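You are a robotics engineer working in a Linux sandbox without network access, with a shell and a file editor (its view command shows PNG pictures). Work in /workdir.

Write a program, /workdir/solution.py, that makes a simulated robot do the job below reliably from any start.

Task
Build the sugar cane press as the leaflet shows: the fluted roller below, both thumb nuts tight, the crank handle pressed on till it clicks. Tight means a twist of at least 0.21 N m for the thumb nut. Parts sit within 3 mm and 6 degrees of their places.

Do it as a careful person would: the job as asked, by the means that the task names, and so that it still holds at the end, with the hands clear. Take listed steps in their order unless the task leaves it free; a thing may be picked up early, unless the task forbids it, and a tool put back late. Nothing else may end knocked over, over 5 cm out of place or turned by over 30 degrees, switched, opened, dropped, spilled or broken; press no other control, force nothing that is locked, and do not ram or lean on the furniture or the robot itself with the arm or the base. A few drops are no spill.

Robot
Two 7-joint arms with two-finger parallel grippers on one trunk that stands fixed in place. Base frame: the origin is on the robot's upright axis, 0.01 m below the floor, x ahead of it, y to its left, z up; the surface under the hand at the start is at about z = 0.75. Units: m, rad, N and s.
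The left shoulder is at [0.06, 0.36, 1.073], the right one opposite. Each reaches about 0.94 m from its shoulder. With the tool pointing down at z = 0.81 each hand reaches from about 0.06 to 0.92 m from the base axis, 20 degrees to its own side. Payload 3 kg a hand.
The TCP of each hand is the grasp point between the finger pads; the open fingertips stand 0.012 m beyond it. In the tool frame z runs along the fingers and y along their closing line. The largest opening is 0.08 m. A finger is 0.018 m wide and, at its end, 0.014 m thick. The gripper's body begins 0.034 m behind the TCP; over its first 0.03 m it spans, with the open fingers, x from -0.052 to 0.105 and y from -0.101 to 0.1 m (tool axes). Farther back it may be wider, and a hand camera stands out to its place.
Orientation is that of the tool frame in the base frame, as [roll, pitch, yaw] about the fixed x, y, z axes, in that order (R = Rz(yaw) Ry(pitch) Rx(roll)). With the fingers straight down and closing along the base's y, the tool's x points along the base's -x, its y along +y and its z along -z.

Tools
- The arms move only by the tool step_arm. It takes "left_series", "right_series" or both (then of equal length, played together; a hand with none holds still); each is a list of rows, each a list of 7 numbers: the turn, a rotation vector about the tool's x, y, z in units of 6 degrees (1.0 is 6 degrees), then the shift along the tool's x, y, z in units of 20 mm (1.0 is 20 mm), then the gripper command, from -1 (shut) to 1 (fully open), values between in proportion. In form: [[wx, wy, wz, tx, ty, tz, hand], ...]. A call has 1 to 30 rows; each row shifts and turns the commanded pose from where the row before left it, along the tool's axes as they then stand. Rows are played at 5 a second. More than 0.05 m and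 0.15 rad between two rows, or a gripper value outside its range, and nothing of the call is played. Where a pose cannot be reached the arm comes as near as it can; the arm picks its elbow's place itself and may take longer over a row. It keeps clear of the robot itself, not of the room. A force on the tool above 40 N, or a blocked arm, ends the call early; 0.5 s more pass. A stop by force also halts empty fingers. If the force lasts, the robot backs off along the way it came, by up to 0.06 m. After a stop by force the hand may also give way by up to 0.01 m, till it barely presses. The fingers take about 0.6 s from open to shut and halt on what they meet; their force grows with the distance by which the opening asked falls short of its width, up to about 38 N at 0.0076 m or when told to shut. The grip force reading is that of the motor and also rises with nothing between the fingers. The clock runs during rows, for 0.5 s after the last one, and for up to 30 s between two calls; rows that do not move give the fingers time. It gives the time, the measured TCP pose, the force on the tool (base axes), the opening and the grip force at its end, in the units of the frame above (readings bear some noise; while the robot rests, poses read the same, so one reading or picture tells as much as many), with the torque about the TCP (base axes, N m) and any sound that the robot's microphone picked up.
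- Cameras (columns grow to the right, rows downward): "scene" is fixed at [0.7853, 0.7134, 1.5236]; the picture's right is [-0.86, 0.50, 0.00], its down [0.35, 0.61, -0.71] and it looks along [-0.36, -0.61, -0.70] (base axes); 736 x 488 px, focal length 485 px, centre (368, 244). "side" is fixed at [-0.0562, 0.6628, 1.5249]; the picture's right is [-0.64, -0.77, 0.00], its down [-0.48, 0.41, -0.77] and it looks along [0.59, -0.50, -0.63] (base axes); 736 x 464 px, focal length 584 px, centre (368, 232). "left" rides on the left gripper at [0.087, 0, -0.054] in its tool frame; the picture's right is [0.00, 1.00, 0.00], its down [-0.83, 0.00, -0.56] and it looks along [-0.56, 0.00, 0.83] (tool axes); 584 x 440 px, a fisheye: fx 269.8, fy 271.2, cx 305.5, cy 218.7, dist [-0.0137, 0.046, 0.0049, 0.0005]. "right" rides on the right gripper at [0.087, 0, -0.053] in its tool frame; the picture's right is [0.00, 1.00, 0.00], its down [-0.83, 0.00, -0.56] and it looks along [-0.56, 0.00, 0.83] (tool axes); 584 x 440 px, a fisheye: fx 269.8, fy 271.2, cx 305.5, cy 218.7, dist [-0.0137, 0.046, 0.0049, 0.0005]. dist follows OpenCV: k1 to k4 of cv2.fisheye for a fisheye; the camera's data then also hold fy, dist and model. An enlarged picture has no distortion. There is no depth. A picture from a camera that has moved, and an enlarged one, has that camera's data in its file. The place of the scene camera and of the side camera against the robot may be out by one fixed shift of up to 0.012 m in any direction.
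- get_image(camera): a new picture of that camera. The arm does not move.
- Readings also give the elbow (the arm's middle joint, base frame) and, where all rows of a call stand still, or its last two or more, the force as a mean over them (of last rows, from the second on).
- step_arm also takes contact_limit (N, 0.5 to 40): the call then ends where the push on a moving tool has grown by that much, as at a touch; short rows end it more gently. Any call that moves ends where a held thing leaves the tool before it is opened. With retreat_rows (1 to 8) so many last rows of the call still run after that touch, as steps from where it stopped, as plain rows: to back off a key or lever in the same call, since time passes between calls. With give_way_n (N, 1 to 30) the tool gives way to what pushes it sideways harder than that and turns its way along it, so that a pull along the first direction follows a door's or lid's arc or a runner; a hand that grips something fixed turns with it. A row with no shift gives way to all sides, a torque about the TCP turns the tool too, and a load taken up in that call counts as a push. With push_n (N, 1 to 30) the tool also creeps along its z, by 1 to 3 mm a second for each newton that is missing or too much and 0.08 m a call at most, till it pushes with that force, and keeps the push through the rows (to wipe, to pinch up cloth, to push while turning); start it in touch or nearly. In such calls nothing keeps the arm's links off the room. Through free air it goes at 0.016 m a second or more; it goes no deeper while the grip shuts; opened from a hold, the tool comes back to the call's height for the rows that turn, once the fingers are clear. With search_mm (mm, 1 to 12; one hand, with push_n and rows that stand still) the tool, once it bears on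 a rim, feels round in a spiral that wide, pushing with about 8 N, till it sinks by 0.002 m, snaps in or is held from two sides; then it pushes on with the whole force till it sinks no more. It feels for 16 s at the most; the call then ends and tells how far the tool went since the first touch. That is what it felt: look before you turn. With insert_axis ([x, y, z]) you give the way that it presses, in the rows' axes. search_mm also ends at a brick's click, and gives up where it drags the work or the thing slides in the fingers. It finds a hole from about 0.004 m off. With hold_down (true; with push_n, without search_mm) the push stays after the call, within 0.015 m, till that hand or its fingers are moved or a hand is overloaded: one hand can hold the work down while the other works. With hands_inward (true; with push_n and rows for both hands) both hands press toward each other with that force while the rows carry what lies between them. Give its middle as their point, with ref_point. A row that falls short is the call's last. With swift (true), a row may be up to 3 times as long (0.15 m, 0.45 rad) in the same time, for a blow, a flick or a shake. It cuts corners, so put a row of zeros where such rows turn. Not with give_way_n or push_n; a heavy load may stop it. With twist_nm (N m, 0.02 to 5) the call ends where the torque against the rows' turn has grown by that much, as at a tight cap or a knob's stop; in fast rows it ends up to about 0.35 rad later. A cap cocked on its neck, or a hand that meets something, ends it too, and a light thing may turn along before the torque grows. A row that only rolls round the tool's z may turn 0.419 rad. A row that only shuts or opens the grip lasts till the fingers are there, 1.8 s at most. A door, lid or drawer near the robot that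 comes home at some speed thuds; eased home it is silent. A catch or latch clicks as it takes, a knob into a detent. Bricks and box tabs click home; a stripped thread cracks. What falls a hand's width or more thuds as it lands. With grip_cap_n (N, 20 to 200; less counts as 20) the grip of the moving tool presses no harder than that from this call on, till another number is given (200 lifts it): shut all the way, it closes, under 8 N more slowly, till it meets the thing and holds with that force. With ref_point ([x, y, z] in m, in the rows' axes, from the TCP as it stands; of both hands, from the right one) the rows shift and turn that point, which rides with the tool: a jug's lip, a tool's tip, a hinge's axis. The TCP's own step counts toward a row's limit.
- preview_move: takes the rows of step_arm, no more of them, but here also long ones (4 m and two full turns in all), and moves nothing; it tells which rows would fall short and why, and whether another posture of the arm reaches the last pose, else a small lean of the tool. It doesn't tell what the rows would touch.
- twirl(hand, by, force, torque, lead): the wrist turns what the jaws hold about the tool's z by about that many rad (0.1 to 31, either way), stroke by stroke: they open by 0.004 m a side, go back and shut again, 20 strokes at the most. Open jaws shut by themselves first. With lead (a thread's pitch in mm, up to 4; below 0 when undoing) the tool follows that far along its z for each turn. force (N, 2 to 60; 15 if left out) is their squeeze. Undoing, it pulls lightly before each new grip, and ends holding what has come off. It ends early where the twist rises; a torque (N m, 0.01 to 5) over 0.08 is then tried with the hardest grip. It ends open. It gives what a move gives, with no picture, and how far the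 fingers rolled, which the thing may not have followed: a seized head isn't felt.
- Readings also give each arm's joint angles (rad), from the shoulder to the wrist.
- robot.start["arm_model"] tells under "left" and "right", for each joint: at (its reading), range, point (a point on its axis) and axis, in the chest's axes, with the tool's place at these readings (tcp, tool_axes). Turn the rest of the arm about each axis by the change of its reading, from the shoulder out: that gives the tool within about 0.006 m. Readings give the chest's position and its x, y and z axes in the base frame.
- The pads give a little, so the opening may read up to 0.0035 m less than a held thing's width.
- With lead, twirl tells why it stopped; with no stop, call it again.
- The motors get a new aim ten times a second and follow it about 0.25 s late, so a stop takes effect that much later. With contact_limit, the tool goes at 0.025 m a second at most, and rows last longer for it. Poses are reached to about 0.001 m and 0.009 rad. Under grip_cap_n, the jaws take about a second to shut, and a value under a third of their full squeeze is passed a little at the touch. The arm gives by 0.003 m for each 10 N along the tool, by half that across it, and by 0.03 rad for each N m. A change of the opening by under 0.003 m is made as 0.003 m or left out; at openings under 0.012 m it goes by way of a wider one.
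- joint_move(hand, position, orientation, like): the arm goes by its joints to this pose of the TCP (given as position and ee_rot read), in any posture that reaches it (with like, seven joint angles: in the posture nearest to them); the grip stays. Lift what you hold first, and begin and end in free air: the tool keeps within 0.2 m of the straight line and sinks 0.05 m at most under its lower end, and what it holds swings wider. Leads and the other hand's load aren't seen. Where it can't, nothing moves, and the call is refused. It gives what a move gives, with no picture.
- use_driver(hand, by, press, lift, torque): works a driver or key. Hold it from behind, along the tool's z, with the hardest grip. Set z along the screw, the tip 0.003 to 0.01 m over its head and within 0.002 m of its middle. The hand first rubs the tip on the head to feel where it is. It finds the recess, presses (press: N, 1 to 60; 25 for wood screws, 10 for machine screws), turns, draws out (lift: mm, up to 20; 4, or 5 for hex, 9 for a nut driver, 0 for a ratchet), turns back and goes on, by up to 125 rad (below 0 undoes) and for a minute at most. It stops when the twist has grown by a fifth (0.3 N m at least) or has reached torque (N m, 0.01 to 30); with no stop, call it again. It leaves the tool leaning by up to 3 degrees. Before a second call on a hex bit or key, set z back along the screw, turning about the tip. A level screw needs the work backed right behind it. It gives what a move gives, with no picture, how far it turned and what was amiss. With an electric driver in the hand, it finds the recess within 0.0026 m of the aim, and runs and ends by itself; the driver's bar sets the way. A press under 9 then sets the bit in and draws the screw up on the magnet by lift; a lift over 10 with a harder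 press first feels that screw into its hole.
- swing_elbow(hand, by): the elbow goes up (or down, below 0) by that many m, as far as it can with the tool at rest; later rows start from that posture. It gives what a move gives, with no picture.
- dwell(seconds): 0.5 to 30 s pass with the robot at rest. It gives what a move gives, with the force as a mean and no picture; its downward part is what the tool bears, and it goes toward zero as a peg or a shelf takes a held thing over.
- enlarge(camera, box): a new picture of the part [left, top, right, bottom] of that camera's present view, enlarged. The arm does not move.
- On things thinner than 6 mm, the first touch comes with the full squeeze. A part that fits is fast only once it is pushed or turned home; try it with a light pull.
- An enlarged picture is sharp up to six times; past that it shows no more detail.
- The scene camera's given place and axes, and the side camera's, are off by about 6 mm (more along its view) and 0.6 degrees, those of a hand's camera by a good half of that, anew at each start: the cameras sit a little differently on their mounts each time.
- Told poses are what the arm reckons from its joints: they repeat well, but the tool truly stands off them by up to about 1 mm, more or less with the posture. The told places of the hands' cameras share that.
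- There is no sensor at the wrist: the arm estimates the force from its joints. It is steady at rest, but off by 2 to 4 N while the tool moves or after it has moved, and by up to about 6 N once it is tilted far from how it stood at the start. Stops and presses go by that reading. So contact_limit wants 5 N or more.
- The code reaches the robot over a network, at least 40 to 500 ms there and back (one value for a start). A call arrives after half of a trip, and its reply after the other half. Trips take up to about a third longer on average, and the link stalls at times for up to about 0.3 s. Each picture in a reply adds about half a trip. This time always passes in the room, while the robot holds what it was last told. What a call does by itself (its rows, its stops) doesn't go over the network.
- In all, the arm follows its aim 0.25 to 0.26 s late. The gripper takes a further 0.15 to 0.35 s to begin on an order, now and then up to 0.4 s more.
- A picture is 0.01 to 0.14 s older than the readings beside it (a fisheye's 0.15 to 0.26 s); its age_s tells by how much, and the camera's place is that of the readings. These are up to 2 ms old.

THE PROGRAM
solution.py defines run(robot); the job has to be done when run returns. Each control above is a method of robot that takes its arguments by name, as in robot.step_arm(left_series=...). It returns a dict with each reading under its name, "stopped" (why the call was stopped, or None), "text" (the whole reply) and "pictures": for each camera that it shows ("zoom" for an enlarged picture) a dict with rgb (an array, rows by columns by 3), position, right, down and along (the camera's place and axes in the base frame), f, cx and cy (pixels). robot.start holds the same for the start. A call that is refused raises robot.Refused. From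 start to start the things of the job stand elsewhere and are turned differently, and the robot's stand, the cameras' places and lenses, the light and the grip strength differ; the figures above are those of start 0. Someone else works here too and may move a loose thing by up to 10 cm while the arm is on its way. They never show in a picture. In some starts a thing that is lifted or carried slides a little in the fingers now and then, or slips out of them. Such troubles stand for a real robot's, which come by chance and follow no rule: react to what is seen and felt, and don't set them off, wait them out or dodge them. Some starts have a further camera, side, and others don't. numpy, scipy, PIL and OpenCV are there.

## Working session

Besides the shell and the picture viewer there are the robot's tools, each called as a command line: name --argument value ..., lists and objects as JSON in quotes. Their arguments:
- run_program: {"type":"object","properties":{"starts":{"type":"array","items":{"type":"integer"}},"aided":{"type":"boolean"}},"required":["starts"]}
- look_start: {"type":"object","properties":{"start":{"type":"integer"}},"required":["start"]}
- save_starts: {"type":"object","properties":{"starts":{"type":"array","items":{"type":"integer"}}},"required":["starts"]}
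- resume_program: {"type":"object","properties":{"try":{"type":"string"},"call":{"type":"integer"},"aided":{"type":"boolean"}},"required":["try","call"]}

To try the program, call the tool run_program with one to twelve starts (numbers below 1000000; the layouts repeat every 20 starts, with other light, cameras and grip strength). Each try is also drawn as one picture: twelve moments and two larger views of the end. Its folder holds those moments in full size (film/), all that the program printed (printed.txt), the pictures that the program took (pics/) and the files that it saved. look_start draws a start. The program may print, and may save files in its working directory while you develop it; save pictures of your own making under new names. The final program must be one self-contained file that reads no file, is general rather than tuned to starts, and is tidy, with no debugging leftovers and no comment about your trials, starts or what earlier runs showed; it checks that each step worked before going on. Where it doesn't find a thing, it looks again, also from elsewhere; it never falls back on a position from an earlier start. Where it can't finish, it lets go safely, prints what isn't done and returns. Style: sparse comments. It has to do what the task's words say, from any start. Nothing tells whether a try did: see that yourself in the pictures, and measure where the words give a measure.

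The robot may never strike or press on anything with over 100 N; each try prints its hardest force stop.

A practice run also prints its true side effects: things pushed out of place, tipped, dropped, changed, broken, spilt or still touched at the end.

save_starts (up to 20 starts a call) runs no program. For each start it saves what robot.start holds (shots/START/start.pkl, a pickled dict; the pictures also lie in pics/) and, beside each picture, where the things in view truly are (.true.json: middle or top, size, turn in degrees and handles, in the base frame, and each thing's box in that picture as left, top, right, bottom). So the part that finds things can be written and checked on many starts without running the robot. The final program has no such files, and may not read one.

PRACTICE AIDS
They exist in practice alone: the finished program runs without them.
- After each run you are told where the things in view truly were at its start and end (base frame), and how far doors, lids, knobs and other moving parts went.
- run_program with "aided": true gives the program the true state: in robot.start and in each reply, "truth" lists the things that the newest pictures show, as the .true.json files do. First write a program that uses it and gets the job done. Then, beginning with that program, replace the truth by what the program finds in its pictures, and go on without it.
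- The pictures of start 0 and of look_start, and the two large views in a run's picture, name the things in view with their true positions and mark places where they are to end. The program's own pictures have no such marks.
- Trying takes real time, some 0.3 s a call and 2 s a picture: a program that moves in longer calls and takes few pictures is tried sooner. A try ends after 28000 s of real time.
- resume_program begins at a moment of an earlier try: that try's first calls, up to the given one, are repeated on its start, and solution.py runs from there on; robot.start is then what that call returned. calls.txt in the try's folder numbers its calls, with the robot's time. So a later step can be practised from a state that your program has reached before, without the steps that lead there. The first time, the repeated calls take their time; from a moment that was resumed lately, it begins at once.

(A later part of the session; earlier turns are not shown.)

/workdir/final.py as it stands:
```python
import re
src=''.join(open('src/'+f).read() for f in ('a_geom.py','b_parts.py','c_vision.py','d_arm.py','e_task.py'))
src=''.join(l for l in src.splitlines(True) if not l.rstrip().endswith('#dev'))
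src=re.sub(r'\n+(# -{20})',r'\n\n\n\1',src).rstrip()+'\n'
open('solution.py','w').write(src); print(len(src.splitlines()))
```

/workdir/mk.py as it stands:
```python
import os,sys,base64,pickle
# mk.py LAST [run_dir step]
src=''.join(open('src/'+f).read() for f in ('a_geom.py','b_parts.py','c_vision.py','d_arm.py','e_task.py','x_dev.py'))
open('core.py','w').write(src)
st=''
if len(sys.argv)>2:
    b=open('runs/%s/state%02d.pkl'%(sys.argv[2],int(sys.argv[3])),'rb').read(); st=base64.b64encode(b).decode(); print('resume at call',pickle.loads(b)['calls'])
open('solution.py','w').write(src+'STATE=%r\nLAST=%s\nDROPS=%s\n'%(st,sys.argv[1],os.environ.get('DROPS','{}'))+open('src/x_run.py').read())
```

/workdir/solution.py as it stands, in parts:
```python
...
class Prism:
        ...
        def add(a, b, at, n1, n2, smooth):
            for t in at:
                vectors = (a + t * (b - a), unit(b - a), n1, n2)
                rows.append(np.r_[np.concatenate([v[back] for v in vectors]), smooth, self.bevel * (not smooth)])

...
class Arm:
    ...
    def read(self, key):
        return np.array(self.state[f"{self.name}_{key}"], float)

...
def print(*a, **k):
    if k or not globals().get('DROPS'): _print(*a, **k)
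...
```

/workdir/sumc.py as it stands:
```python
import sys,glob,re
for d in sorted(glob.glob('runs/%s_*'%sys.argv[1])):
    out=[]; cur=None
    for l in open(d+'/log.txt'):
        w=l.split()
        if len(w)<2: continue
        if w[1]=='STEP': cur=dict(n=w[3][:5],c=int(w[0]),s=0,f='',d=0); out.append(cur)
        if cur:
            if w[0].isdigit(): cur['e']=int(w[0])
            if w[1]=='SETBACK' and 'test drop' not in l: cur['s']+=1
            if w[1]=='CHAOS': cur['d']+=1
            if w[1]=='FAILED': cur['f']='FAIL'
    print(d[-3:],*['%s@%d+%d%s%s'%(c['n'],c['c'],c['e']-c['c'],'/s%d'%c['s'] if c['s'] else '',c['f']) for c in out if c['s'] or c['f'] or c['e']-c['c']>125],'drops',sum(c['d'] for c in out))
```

run_program --starts '[200,202,204,206,208,210,212,214,216,218]'

```text
start 200: the program ran to its end; ended at 1108 s after 424 calls; force stops 0; side effects: none; picture: runs/036_start200/film.png
truly, at the start (base frame, m): juice pan middle [0.348, 0.279, 0.764], turned 4.0 degrees; fluted roller middle [0.557, -0.274, 0.781], turned -180.0 degrees; smooth roller middle [0.639, -0.247, 0.781], turned -177.0 degrees; tall block middle [0.331, 0.085, 0.776], turned -156.0 degrees; short block middle [0.356, 0.153, 0.761], turned 25.0 degrees; tall block middle [0.438, 0.405, 0.776], turned 157.0 degrees; short block middle [0.528, 0.49, 0.761], turned 61.0 degrees; top bridge middle [0.559, 0.25, 0.763], turned 171.0 degrees; feed plate middle [0.539, 0.38, 0.806], turned -105.0 degrees; thumb nut middle [0.428, -0.368, 0.76], turned -51.0 degrees; thumb nut middle [0.545, -0.143, 0.76], turned -168.0 degrees; crank handle middle [0.415, -0.225, 0.762], turned 25.0 degrees; cane press leaflet middle [0.826, -0.058, 0.882],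 turned -84.0 degrees; plate rest middle [0.539, 0.38, 0.762], turned -105.0 degrees; roller rest middle [0.597, -0.252, 0.756], turned -84.0 degrees
truly, at the end (base frame, m): juice pan middle [0.514, 0.006, 0.772], turned -85.0 degrees; fluted roller middle [0.515, -0.012, 0.829], turned -176.0 degrees; smooth roller middle [0.513, 0.006, 0.882], turned -176.0 degrees; tall block middle [0.508, 0.071, 0.856], turned -86.0 degrees; short block middle [0.508, 0.071, 0.894], turned -85.0 degrees; tall block middle [0.518, -0.059, 0.856], turned -86.0 degrees; short block middle [0.519, -0.059, 0.894], turned 94.0 degrees; top bridge middle [0.513, 0.006, 0.92], turned 95.0 degrees; feed plate middle [0.468, 0.003, 0.856], turned -86.0 degrees; thumb nut middle [0.498, -0.06, 0.925], turned 85.0 degrees; thumb nut middle [0.528, 0.073, 0.925], turned -158.0 degrees; crank handle middle [0.523, -0.123, 0.804], turned -177.0 degrees

start 202: the program ran to its end; ended at 1227 s after 453 calls; force stops 0; side effects: none; picture: runs/036_start202/film.png
truly, at the start (base frame, m): juice pan middle [0.366, 0.317, 0.754], turned -178.0 degrees; fluted roller middle [0.548, -0.32, 0.772], turned 149.0 degrees; smooth roller middle [0.631, -0.339, 0.772], turned 152.0 degrees; tall block middle [0.33, -0.142, 0.767], turned -152.0 degrees; short block middle [0.312, 0.197, 0.752], turned -113.0 degrees; tall block middle [0.558, 0.046, 0.767], turned -125.0 degrees; short block middle [0.462, 0.067, 0.752], turned -12.0 degrees; top bridge middle [0.439, 0.154, 0.753], turned 22.0 degrees; feed plate middle [0.57, 0.231, 0.796], turned -101.0 degrees; thumb nut middle [0.614, -0.084, 0.75], turned -37.0 degrees; thumb nut middle [0.347, -0.038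, 0.75], turned -59.0 degrees; crank handle middle [0.395, -0.334, 0.752], turned -16.0 degrees; plate rest middle [0.57, 0.231, 0.752], turned -101.0 degrees; roller rest middle [0.593, -0.322, 0.747], turned -115.0 degrees; cane press leaflet middle [0.807, -0.041, 0.873], turned -84.0 degrees
truly, at the end (base frame, m): juice pan middle [0.488, -0.1, 0.762], turned 96.0 degrees; fluted roller middle [0.489, -0.117, 0.82], turned -176.0 degrees; smooth roller middle [0.487, -0.1, 0.873], turned 5.0 degrees; tall block middle [0.482, -0.036, 0.847], turned 95.0 degrees; short block middle [0.482, -0.036, 0.885], turned 96.0 degrees; tall block middle [0.493, -0.165, 0.847], turned -86.0 degrees; short block middle [0.493, -0.166, 0.885], turned 95.0 degrees; top bridge middle [0.488, -0.101, 0.911], turned -85.0 degrees; feed plate middle [0.442, -0.105, 0.847], turned -86.0 degrees; thumb nut middle [0.473, -0.167, 0.916], turned 39.0 degrees; thumb nut middle [0.503, -0.034, 0.916], turned 53.0 degrees; crank handle middle [0.499, -0.229, 0.795], turned 5.0 degrees
Trying again: the right hand didn't arrive (stopped in row 11 (right hand): the held thing left the tool; the commanded pose is now the measured one).

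start 204: the program ran to its end; ended at 1202 s after 442 calls; force stops 0; side effects: none; picture: runs/036_start204/film.png
truly, at the start (base frame, m): juice pan middle [0.37, 0.241, 0.762], turned 83.0 degrees; fluted roller middle [0.495, -0.385, 0.78], turned 172.0 degrees; smooth roller middle [0.579, -0.369, 0.78], turned 175.0 degrees; tall block middle [0.516, 0.17, 0.775], turned -94.0 degrees; short block middle [0.271, 0.001, 0.76], turned 56.0 degrees; tall block middle [0.386, -0.024, 0.775], turned -36.0 degrees; short block middle [0.338, -0.155, 0.76], turned -133.0 degrees; top bridge middle [0.457, 0.062, 0.761], turned 11.0 degrees; feed plate middle [0.501, 0.25, 0.804], turned -66.0 degrees; thumb nut middle [0.617, -0.258, 0.758], turned -167.0 degrees; thumb nut middle [0.387, -0.282, 0.758], turned 81.0 degrees; crank handle middle [0.398, -0.403, 0.76], turned -4.0 degrees; plate rest middle [0.501, 0.25, 0.76], turned -66.0 degrees; roller rest middle [0.537, -0.368, 0.755], turned -92.0 degrees; cane press leaflet middle [0.799, -0.215, 0.881], turned -86.0 degrees
truly, at the end (base frame, m): juice pan middle [0.493, -0.131, 0.77], turned 91.0 degrees; fluted roller middle [0.492, -0.15, 0.828], turned -179.0 degrees; smooth roller middle [0.492, -0.131, 0.881], turned 1.0 degrees; tall block middle [0.493, -0.197, 0.855], turned -90.0 degrees; short block middle [0.493, -0.196, 0.893], turned 90.0 degrees; tall block middle [0.491, -0.066, 0.855], turned 91.0 degrees; short block middle [0.491, -0.066, 0.893], turned -90.0 degrees; top bridge middle [0.492, -0.131, 0.919], turned -89.0 degrees; feed plate middle [0.445, -0.131, 0.855], turned -89.0 degrees; thumb nut middle [0.511, -0.066, 0.924], turned -43.0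 degrees; thumb nut middle [0.473, -0.196, 0.924], turned 122.0 degrees; crank handle middle [0.493, -0.261, 0.803], turned 1.0 degrees

start 206: the program ran to its end; ended at 1105 s after 428 calls; force stops 0; side effects: none; picture: runs/036_start206/film.png
truly, at the start (base frame, m): juice pan middle [0.392, 0.21, 0.759], turned -106.0 degrees; fluted roller middle [0.397, -0.353, 0.777], turned 170.0 degrees; smooth roller middle [0.482, -0.341, 0.777], turned 173.0 degrees; tall block middle [0.621, -0.222, 0.771], turned -163.0 degrees; short block middle [0.327, 0.33, 0.757], turned -54.0 degrees; tall block middle [0.29, -0.159, 0.771], turned -105.0 degrees; short block middle [0.331, 0.004, 0.757], turned 173.0 degrees; top bridge middle [0.595, 0.039, 0.758], turned -62.0 degrees; feed plate middle [0.653, 0.265, 0.801], turned -104.0 degrees; thumb nut middle [0.605, -0.301, 0.755], turned -135.0 degrees; thumb nut middle [0.436, -0.499, 0.755], turned -77.0 degrees; crank handle middle [0.272, -0.442, 0.757], turned -7.0 degrees; plate rest middle [0.653, 0.265, 0.757], turned -104.0 degrees; cane press leaflet middle [0.786, -0.151, 0.878], turned -90.0 degrees; roller rest middle [0.44, -0.339, 0.752], turned -94.0 degrees
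truly, at the end (base frame, m): juice pan middle [0.47, -0.104, 0.767], turned -92.0 degrees; fluted roller middle [0.469, -0.122, 0.824], turned 178.0 degrees; smooth roller middle [0.47, -0.104, 0.878], turned -2.0 degrees; tall block middle [0.473, -0.039, 0.851], turned -92.0 degrees; short block middle [0.473, -0.038, 0.89], turned 88.0 degrees; tall block middle [0.468, -0.169, 0.851], turned -92.0 degrees; short block middle [0.467, -0.169, 0.89], turned 88.0 degrees; top bridge middle [0.47, -0.104, 0.915], turned -92.0 degrees; feed plate middle [0.424, -0.103, 0.852], turned 88.0 degrees; thumb nut middle [0.493, -0.04, 0.92], turned 7.0 degrees; thumb nut middle [0.447, -0.168, 0.92], turned 85.0 degrees; crank handle middle [0.464, -0.234, 0.799], turned 175.0 degrees
Trying again: the left hand didn't arrive (out of reach).

start 208: the program ran to its end; ended at 1258 s after 431 calls; force stops 0; side effects: none; picture: runs/036_start208/film.png
truly, at the start (base frame, m): juice pan middle [0.409, -0.016, 0.76], turned -31.0 degrees; fluted roller middle [0.595, -0.415, 0.778], turned -159.0 degrees; smooth roller middle [0.662, -0.361, 0.778], turned -156.0 degrees; tall block middle [0.438, 0.3, 0.773], turned 88.0 degrees; short block middle [0.76, 0.089, 0.758], turned 178.0 degrees; tall block middle [0.437, 0.168, 0.773], turned 175.0 degrees; short block middle [0.706, 0.27, 0.758], turned 48.0 degrees; top bridge middle [0.592, 0.119, 0.759], turned 18.0 degrees; feed plate middle [0.566, 0.272, 0.802], turned -91.0 degrees; thumb nut middle [0.598, -0.223, 0.756], turned -39.0 degrees; thumb nut middle [0.407, -0.451, 0.756], turned 5.0 degrees; crank handle middle [0.421, -0.338, 0.758], turned 31.0 degrees; roller rest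 middle [0.624, -0.38, 0.753], turned -63.0 degrees; plate rest middle [0.566, 0.272, 0.758], turned -91.0 degrees; cane press leaflet middle [0.913, -0.134, 0.879], turned -86.0 degrees
truly, at the end (base frame, m): juice pan middle [0.59, -0.111, 0.768], turned -87.0 degrees; fluted roller middle [0.59, -0.13, 0.826], turned -178.0 degrees; smooth roller middle [0.589, -0.111, 0.879], turned 3.0 degrees; tall block middle [0.587, -0.047, 0.853], turned -88.0 degrees; short block middle [0.592, -0.177, 0.891], turned -88.0 degrees; tall block middle [0.592, -0.177, 0.853], turned 92.0 degrees; short block middle [0.587, -0.047, 0.891], turned 93.0 degrees; top bridge middle [0.59, -0.112, 0.917], turned 92.0 degrees; feed plate middle [0.543, -0.114, 0.853], turned -88.0 degrees; thumb nut middle [0.572, -0.177, 0.922], turned 128.0 degrees; thumb nut middle [0.607, -0.046, 0.922], turned 69.0 degrees; crank handle middle [0.597, -0.241, 0.801], turned 2.0 degrees

start 210: the program ran to its end; ended at 1176 s after 415 calls; force stops 0; side effects: none; picture: runs/036_start210/film.png
truly, at the start (base frame, m): juice pan middle [0.374, 0.048, 0.752], turned 7.0 degrees; fluted roller middle [0.617, -0.404, 0.769], turned -148.0 degrees; smooth roller middle [0.672, -0.339, 0.769], turned -144.0 degrees; tall block middle [0.385, -0.192, 0.764], turned -149.0 degrees; short block middle [0.565, 0.168, 0.75], turned 139.0 degrees; tall block middle [0.48, 0.13, 0.764], turned -159.0 degrees; short block middle [0.428, -0.055, 0.75], turned -76.0 degrees; top bridge middle [0.435, 0.268, 0.751], turned 15.0 degrees; feed plate middle [0.574, 0.302, 0.794], turned -78.0 degrees; thumb nut middle [0.503, 0.048, 0.748], turned 1.0 degrees;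 thumb nut middle [0.399, -0.31, 0.748], turned 87.0 degrees; crank handle middle [0.427, -0.43, 0.75], turned 33.0 degrees; roller rest middle [0.639, -0.365, 0.744], turned -52.0 degrees; plate rest middle [0.574, 0.302, 0.75], turned -78.0 degrees; cane press leaflet middle [0.798, 0.06, 0.87], turned -85.0 degrees
truly, at the end (base frame, m): juice pan middle [0.569, -0.084, 0.76], turned 95.0 degrees; fluted roller middle [0.57, -0.102, 0.817], turned -175.0 degrees; smooth roller middle [0.569, -0.083, 0.87], turned 5.0 degrees; tall block middle [0.564, -0.019, 0.844], turned 95.0 degrees; short block middle [0.564, -0.019, 0.883], turned 94.0 degrees; tall block middle [0.574, -0.149, 0.844], turned 94.0 degrees; short block middle [0.574, -0.149, 0.883], turned -85.0 degrees; top bridge middle [0.57, -0.085, 0.908], turned -86.0 degrees; feed plate middle [0.523, -0.087, 0.844], turned -85.0 degrees; thumb nut middle [0.584, -0.017, 0.913], turned 130.0 degrees; thumb nut middle [0.554, -0.15, 0.913], turned 158.0 degrees; crank handle middle [0.58, -0.213, 0.792], turned 5.0 degrees

start 212: the program ran to its end; ended at 1064 s after 420 calls; force stops 0; side effects: none; picture: runs/036_start212/film.png
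truly, at the start (base frame, m): juice pan middle [0.353, 0.212, 0.751], turned 4.0 degrees; fluted roller middle [0.543, -0.399, 0.769], turned -155.0 degrees; smooth roller middle [0.606, -0.341, 0.769], turned -152.0 degrees; tall block middle [0.418, -0.235, 0.764], turned -48.0 degrees; short block middle [0.325, -0.116, 0.749], turned 171.0 degrees; tall block middle [0.327, 0.047, 0.764], turned -11.0 degrees; short block middle [0.566, 0.25, 0.749], turned 131.0 degrees; top bridge middle [0.52, 0.143, 0.75], turned -13.0 degrees; feed plate middle [0.442, 0.334, 0.793], turned -95.0 degrees; thumb nut middle [0.514, -0.226, 0.747], turned 97.0 degrees; thumb nut middle [0.341, -0.258, 0.747], turned 68.0 degrees; crank handle middle [0.35, -0.463, 0.749], turned 16.0 degrees; plate rest middle [0.442, 0.334, 0.749], turned -95.0 degrees; roller rest middle [0.57, -0.363, 0.744], turned -59.0 degrees; cane press leaflet middle [0.792, -0.096, 0.87], turned -90.0 degrees
truly, at the end (base frame, m): juice pan middle [0.488, -0.092, 0.759], turned 93.0 degrees; fluted roller middle [0.489, -0.11, 0.817], turned -178.0 degrees; smooth roller middle [0.489, -0.091, 0.87], turned 2.0 degrees; tall block middle [0.486, -0.027, 0.844], turned 93.0 degrees; short block middle [0.492, -0.156, 0.882], turned -88.0 degrees; tall block middle [0.492, -0.157, 0.844], turned -88.0 degrees; short block middle [0.486, -0.027, 0.882], turned -87.0 degrees; top bridge middle [0.489, -0.092, 0.908], turned -88.0 degrees; feed plate middle [0.442, -0.094, 0.844], turned 93.0 degrees; thumb nut middle [0.471, -0.158, 0.913], turned 124.0 degrees; thumb nut middle [0.506, -0.026, 0.913], turned -43.0 degrees; crank handle middle [0.493, -0.222, 0.792], turned -178.0 degrees

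start 214: the program ran to its end; ended at 1393 s after 549 calls; force stops 0; side effects: none; picture: runs/036_start214/film.png
truly, at the start (base frame, m): juice pan middle [0.564, 0.278, 0.763], turned 140.0 degrees; fluted roller middle [0.594, -0.461, 0.781], turned 173.0 degrees; smooth roller middle [0.679, -0.446, 0.781], turned 176.0 degrees; tall block middle [0.707, -0.237, 0.776], turned 119.0 degrees; short block middle [0.431, -0.205, 0.761], turned 31.0 degrees; tall block middle [0.428, -0.102, 0.776], turned 27.0 degrees; short block middle [0.722, 0.197, 0.761], turned 63.0 degrees; top bridge middle [0.539, 0.043, 0.762], turned 164.0 degrees; feed plate middle [0.716, 0.092, 0.805], turned -115.0 degrees; thumb nut middle [0.402, -0.016, 0.759], turned 77.0 degrees; thumb nut middle [0.373, -0.376, 0.759], turned -140.0 degrees; crank handle middle [0.386, -0.557, 0.761], turned 17.0 degrees; plate rest middle [0.716, 0.092, 0.761], turned -115.0 degrees; palm knob middle [0.546, 0.496, 0.767], turned -97.0 degrees
truly, at the end (base frame, m): juice pan middle [0.576, -0.202, 0.771], turned 84.0 degrees; fluted roller middle [0.574, -0.22, 0.829], turned 173.0 degrees; smooth roller middle [0.577, -0.203, 0.882], turned -6.0 degrees; tall block middle [0.569, -0.267, 0.856], turned 83.0 degrees; short block middle [0.569, -0.267, 0.894], turned 82.0 degrees; tall block middle [0.584, -0.137, 0.856], turned -97.0 degrees; short block middle [0.583, -0.138, 0.894], turned 83.0 degrees; top bridge middle [0.577, -0.203, 0.92], turned 83.0 degrees; feed plate middle [0.531, -0.197, 0.856], turned 83.0 degrees; thumb nut middle [0.604, -0.14, 0.925], turned 78.0 degrees; thumb nut middle [0.549, -0.264, 0.925], turned 109.0 degrees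; crank handle middle [0.562, -0.331, 0.804], turned -6.0 degrees
Trying again: the juice pan isn't where it was seen.
Trying again: the left hand didn't arrive (stopped in row 9 (left hand): the held thing left the tool; the commanded pose is now the measured one).
Trying again: the right hand didn't arrive (stopped in row 27 (right hand): the held thing left the tool; the commanded pose is now the measured one).

start 216: the program ran to its end; ended at 1277 s after 453 calls; force stops 0; side effects: none; picture: runs/036_start216/film.png
truly, at the start (base frame, m): juice pan middle [0.631, 0.268, 0.75], turned -23.0 degrees; fluted roller middle [0.789, -0.462, 0.768], turned -171.0 degrees; smooth roller middle [0.866, -0.424, 0.768], turned -168.0 degrees; tall block middle [0.546, -0.054, 0.762], turned 15.0 degrees; short block middle [0.575, 0.129, 0.748], turned -25.0 degrees; tall block middle [0.867, -0.124, 0.762], turned 85.0 degrees; short block middle [0.581, -0.292, 0.748], turned -73.0 degrees; top bridge middle [0.851, 0.038, 0.749], turned -22.0 degrees; feed plate middle [0.683, 0.117, 0.792], turned -77.0 degrees; thumb nut middle [0.549, -0.172, 0.746], turned 45.0 degrees; thumb nut middle [0.515, -0.392, 0.746], turned 106.0 degrees; crank handle middle [0.601, -0.415, 0.748], turned -19.0 degrees; plate rest middle [0.683, 0.117, 0.748], turned -77.0 degrees; roller rest middle [0.825, -0.434, 0.743], turned -75.0 degrees
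truly, at the end (base frame, m): juice pan middle [0.724, -0.164, 0.758], turned -87.0 degrees; fluted roller middle [0.724, -0.182, 0.815], turned -178.0 degrees; smooth roller middle [0.724, -0.165, 0.868], turned -178.0 degrees; tall block middle [0.722, -0.099, 0.842], turned 92.0 degrees; short block middle [0.722, -0.099, 0.881], turned -88.0 degrees; tall block middle [0.726, -0.23, 0.842], turned -88.0 degrees; short block middle [0.726, -0.23, 0.881], turned -88.0 degrees; top bridge middle [0.724, -0.164, 0.906], turned 92.0 degrees; feed plate middle [0.677, -0.165, 0.842], turned -88.0 degrees; thumb nut middle [0.742, -0.099, 0.911], turned 127.0 degrees; thumb nut middle [0.706, -0.23, 0.911], turned -107.0 degrees; crank handle middle [0.728, -0.294, 0.79], turned 179.0 degrees
Trying again: the smooth roller isn't where it was seen.

start 218: the program ran to its end; ended at 1326 s after 453 calls; force stops 0; side effects: none; picture: runs/036_start218/film.png
truly, at the start (base frame, m): juice pan middle [0.35, 0.264, 0.764], turned -142.0 degrees; fluted roller middle [0.481, -0.483, 0.782], turned -169.0 degrees; smooth roller middle [0.556, -0.442, 0.782], turned -166.0 degrees; tall block middle [0.351, 0.034, 0.776], turned -147.0 degrees; short block middle [0.321, -0.03, 0.762], turned -73.0 degrees; tall block middle [0.381, -0.176, 0.776], turned 113.0 degrees; short block middle [0.332, -0.301, 0.762], turned 112.0 degrees; top bridge middle [0.518, 0.038, 0.763], turned 41.0 degrees; feed plate middle [0.507, 0.177, 0.806], turned -69.0 degrees; thumb nut middle [0.298, -0.356, 0.76], turned 94.0 degrees; thumb nut middle [0.666, -0.221, 0.76], turned 5.0 degrees; crank handle middle [0.342, -0.492, 0.762], turned 0.0 degrees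; plate rest middle [0.507, 0.177, 0.762], turned -69.0 degrees; roller rest middle [0.516, -0.454, 0.757], turned -73.0 degrees
truly, at the end (base frame, m): juice pan middle [0.507, -0.189, 0.772], turned -87.0 degrees; fluted roller middle [0.508, -0.208, 0.829], turned -177.0 degrees; smooth roller middle [0.507, -0.19, 0.883], turned -177.0 degrees; tall block middle [0.511, -0.254, 0.856], turned 93.0 degrees; short block middle [0.51, -0.255, 0.895], turned -86.0 degrees; tall block middle [0.504, -0.125, 0.856], turned 93.0 degrees; short block middle [0.504, -0.125, 0.895], turned 93.0 degrees; top bridge middle [0.507, -0.19, 0.92], turned -87.0 degrees; feed plate middle [0.461, -0.192, 0.856], turned -87.0 degrees; thumb nut middle [0.491, -0.256, 0.925], turned -11.0 degrees; thumb nut middle [0.524, -0.124, 0.925], turned -105.0 degrees; crank handle middle [0.514, -0.319, 0.804], turned 4.0 degrees
Trying again: the right hand didn't arrive (out of reach).
Trying again: the short block isn't where it was seen.
```

```bash
cd /workdir && cp -r src src_v6; python3 sumc.py 036; grep -B3 -A3 -h "SHORT" runs/036_*/log.txt | sed -E 's/ +/ /g' | cut -c1-220; grep -hE "ELBOW|REFUSED" runs/036_*/log.txt | cut -c1-200; grep -h "twirl" runs/036_start20[02]/log.txt
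```

```text
200 drops 0
202 thumb@315+73/s1 drops 0
204 drops 0
206 crank@363+65/s1 drops 0
208 drops 0
210 drops 0
212 drops 0
214 juice@53+56/s1 short@208+57/s1 short@265+76/s1 drops 0
216 smoot@167+45/s1 drops 0
218 juice@54+34/s1 short@188+54/s1 drops 0
 363 seated 0.92 [-0. -0.5 0. 0. -0. 0. ] high 0.93 [ 0. 0. 1.3 0.1 -0. 0. ]
 363 STEP 11 crank handle 964.7 989
 363 plan left stop cost 2.88 width 0.024 [ 296. -458. 762. -22. 3. 0. -97.] [ 477. 89. 762. -19. 12. 0. -122.]
 365 SHORT left hand out of reach, approached as far as the arm can: row 12 (row 12: the arm would meet the other arm; short by 0.012 m and 0.017 rad)
 365 SETBACK the left hand didn't arrive (out of reach)
 366 SHORT left hand out of reach, approached as far as the arm can: row 1 (row 1: the arm would meet the other arm; short by 0.007 m and 0.0 rad)
 367 SHORT left hand out of reach, approached as far as the arm can: row 1 (row 1: the arm would meet the other arm; short by 0.011 m and 0.0 rad)
 369 plan left stop cost 3.04 width 0.024 [ 251. -412. 762. -7. 1. 0. -97.] [ 454. 160. 762. 4. 6. 0. -212.]
 370 PREVIEW left hand would fall short: row 5, 6, 7, 8, 9 (row 5: the arm would meet the other arm; short by 0.09 m and 0.14 rad; another posture of the arm reaches the last pose)
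 371 PREVIEW left hand would fall short: row 5, 6, 7 (row 5: the arm would meet the other arm; short by 0.09 m and 0.14 rad; no clear posture reaches the last pose from here)
--
 77 seated 0.91 [ 0.3 0.8 0. -0.1 0. 0.1] high 0.87 [ 0.2 0.7 0.3 -0.1 0.2 0. ]
 77 STEP 1 fluted roller 152.1 180
 77 plan right cost 0.29 width 0.0474 [ 591. -406. 780. -0. -0. -0. 117.] [ 590. -119. 828. 0. 0. 0. 92.]
 78 SHORT left hand out of reach, approached as far as the arm can: row 5 (row 5: the arm is stretched; short by 0.009 m and 0.0 rad)
 82 sighted 0.83 [-0.14 0.02 0.15 -0.08 -0.04 0.01]
 84 sighted 0.79 [-0.13 0.01 0.31 -0.07 -0.03 -0. ]
 88 gripped [-0.22 -0.55 -0.55 -0.03 0.09 0.16] width 47.3 36.7
--
 341 seated 0.88 [ 0.4 -0. -0. 0. 0. -1.6] high 0.79 [ 0.1 -0. -0.4 -0. 0. -0.5]
 341 STEP 7 top bridge 686.8 732
 341 plan right cost 0.30 width 0.014 [539. 44. 774. 0. 0. 0. 164.] [ 576. -201. 931. 0. -0. 0. 83.]
 342 SHORT left hand out of reach, approached as far as the arm can: row 3 (row 3: the arm is stretched; short by 0.01 m and 0.0 rad)
 346 sighted 0.82 [-0.63 -0.29 -0.31 0.03 0.07 -0.06]
 348 sighted 0.89 [-0.75 -0.41 0.52 -0.2 -0.18 -0.08]
 352 gripped [-0.16 0.27 -0.26 -0.09 -0.23 0.06] width 13.8 34.0
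--
 54 found short block [-178.2 169.5 -0.1 -0. 0. 13.6] 0.63
 54 STEP 0 juice pan 87.2 112
 54 plan right cost 0.71 width 0.003 [301. 307. 772. 0. 0. 0. 39.] [ 570. -175. 779. -0. -0. -0. -87.]
 57 SHORT right hand out of reach, approached as far as the arm can: row 28 (row 28: the arm would meet the other arm; short by 0.015 m and 0.017 rad)
 58 SETBACK the right hand didn't arrive (out of reach)
 61 plan right cost 0.71 width 0.003 [399. 222. 772. 0. 0. 0. 219.] [ 570. -175. 779. -0. -0. -0. -87.]
 65 sighted 0.85 [-1.04 0.88 -0.24 0.12 0.1 -0.35]
 443 ELBOW right [0.1261, -0.549, 1.3311]
 305   twirl 0.25 13.998 6 [-0.15  0.06 20.1 ] [0.38 0.05 0.38]
 307   twirl 0.25 13.998 6 [-0.25 -0.14 18.  ] [0.2  0.21 0.62]
 309 STOP twirl the twist at the wrist rose to the torque asked for
 309   twirl 0.25 11.572 8 [-1.45 -1.24 17.3 ] [-0.41  0.65  0.39]
 312 STOP twirl the twist at the wrist rose to the torque asked for
 312   twirl 0.36 0.384 2 [ 1.15 -0.34 14.8 ] [-1.08  0.33  0.4 ]
 347   twirl 0.25 13.998 6 [ 0.63  0.57 20.39] [-1.15  0.04 -0.16]
 349   twirl 0.25 13.998 6 [ 0.63  0.57 18.89] [-0.92 -0.37  0.05]
 351 STOP twirl the twist at the wrist rose to the torque asked for
 351   twirl 0.25 9.791 5 [ 0.83  0.47 17.79] [-1.44  0.58  0.37]
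 353 STOP twirl the twist at the wrist rose to the torque asked for
 353   twirl 0.36 0.454 2 [ 1.23  0.47 14.79] [-0.93 -0.08  0.58]
 306   twirl 0.25 13.998 6 [ 0.38 -0.19 20.66] [ 0.54 -1.05  1.25]
 308   twirl 0.25 13.998 6 [ 0.08  0.01 19.16] [ 0.03  0.11 -0.28]
 310 STOP twirl the twist at the wrist rose to the torque asked for
 310   twirl 0.25 11.746 8 [-1.12 -0.99 18.96] [ 0.4  -1.22  0.19]
 312 STOP twirl the twist at the wrist rose to the torque asked for
 312   twirl 0.36 0.017 2 [-0.42 -0.89 13.76] [1.27 0.44 0.1 ]
 379   twirl 0.25 13.998 6 [ 0.31 -0.26 19.01] [ 0.69 -0.1   0.54]
 381   twirl 0.25 13.998 6 [ 0.01  0.64 15.71] [ 0.88 -0.82  0.67]
 383 STOP twirl the twist at the wrist rose to the torque asked for
 383   twirl 0.25 9.791 5 [ 0.21  0.24 14.01] [ 0.49 -0.44  0.58]
 385 STOP twirl the twist at the wrist rose to the torque asked for
 385   twirl 0.36 0.017 2 [-0.49  0.14 14.31] [ 0.76 -0.87  1.3 ]
```

```bash
cd /workdir && grep -h -E "^[A-Za-z_.]+(Error|error)" runs/0[23]*/log.txt | sort | uniq -c; ls -d runs/*start117; cat runs/*start117/printed.txt | tail -5; tail -3 runs/*start117/log.txt; python3 final.py; python3 - <<'E'
import ast,re,collections
src=open('solution.py').read(); t=ast.parse(src)
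words=collections.Counter(re.findall(r'[A-Za-z_][A-Za-z_0-9]*',src))
names=set()
for n in ast.walk(t):
    if isinstance(n,(ast.FunctionDef,ast.ClassDef)): names.add(n.name)
    if isinstance(n,ast.Name) and isinstance(n.ctx,ast.Store): names.add(n.id)
    if isinstance(n,ast.Attribute) and isinstance(n.ctx,ast.Store): names.add(n.attr)
    if isinstance(n,ast.arg): names.add(n.arg)
print([n for n in names if words[n]<2])
loads={n.attr for n in ast.walk(t) if isinstance(n,ast.Attribute) and isinstance(n.ctx,ast.Load)}
print({n.attr for n in ast.walk(t) if isinstance(n,ast.Attribute) and isinstance(n.ctx,ast.Store)}-loads)
for f in ast.walk(t):
    if isinstance(f,ast.FunctionDef):
        st={n.id for n in ast.walk(f) if isinstance(n,ast.Name) and isinstance(n.ctx,ast.Store)}|{a.arg for a in f.args.args}
        ld={n.id for n in ast.walk(f) if isinstance(n,ast.Name) and isinstance(n.ctx,ast.Load)}
        if st-ld-{'_','self'}: print(f.name,st-ld)
print(collections.Counter(len(l)//10*10 for l in src.splitlines() if len(l)>=110))
E
```

```text
runs/021_start117
  29   straighten right [ 0.33 -0.8  -0.43  2.36 -0.3   1.54  0.03] [-0.1  -0.45  1.35]
  30           -> [-0.28 -0.71 -0.01  2.38 -0.01  1.48 -0.29] [-0.08 -0.32  1.37]
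  42 calibrated left [ 511.9 -117.9  735.6    0.     0.1   -5.9] [ 1.83  5.94  7.55  3.23 -1.92  3.31]
1918
[]
set()
Counter({110: 79, 120: 31, 130: 4})
```

```bash
cd /workdir && DROPS='{n:(4,28) for n in range(12)}' python3 mk.py 12
```

```text
(no output)
```

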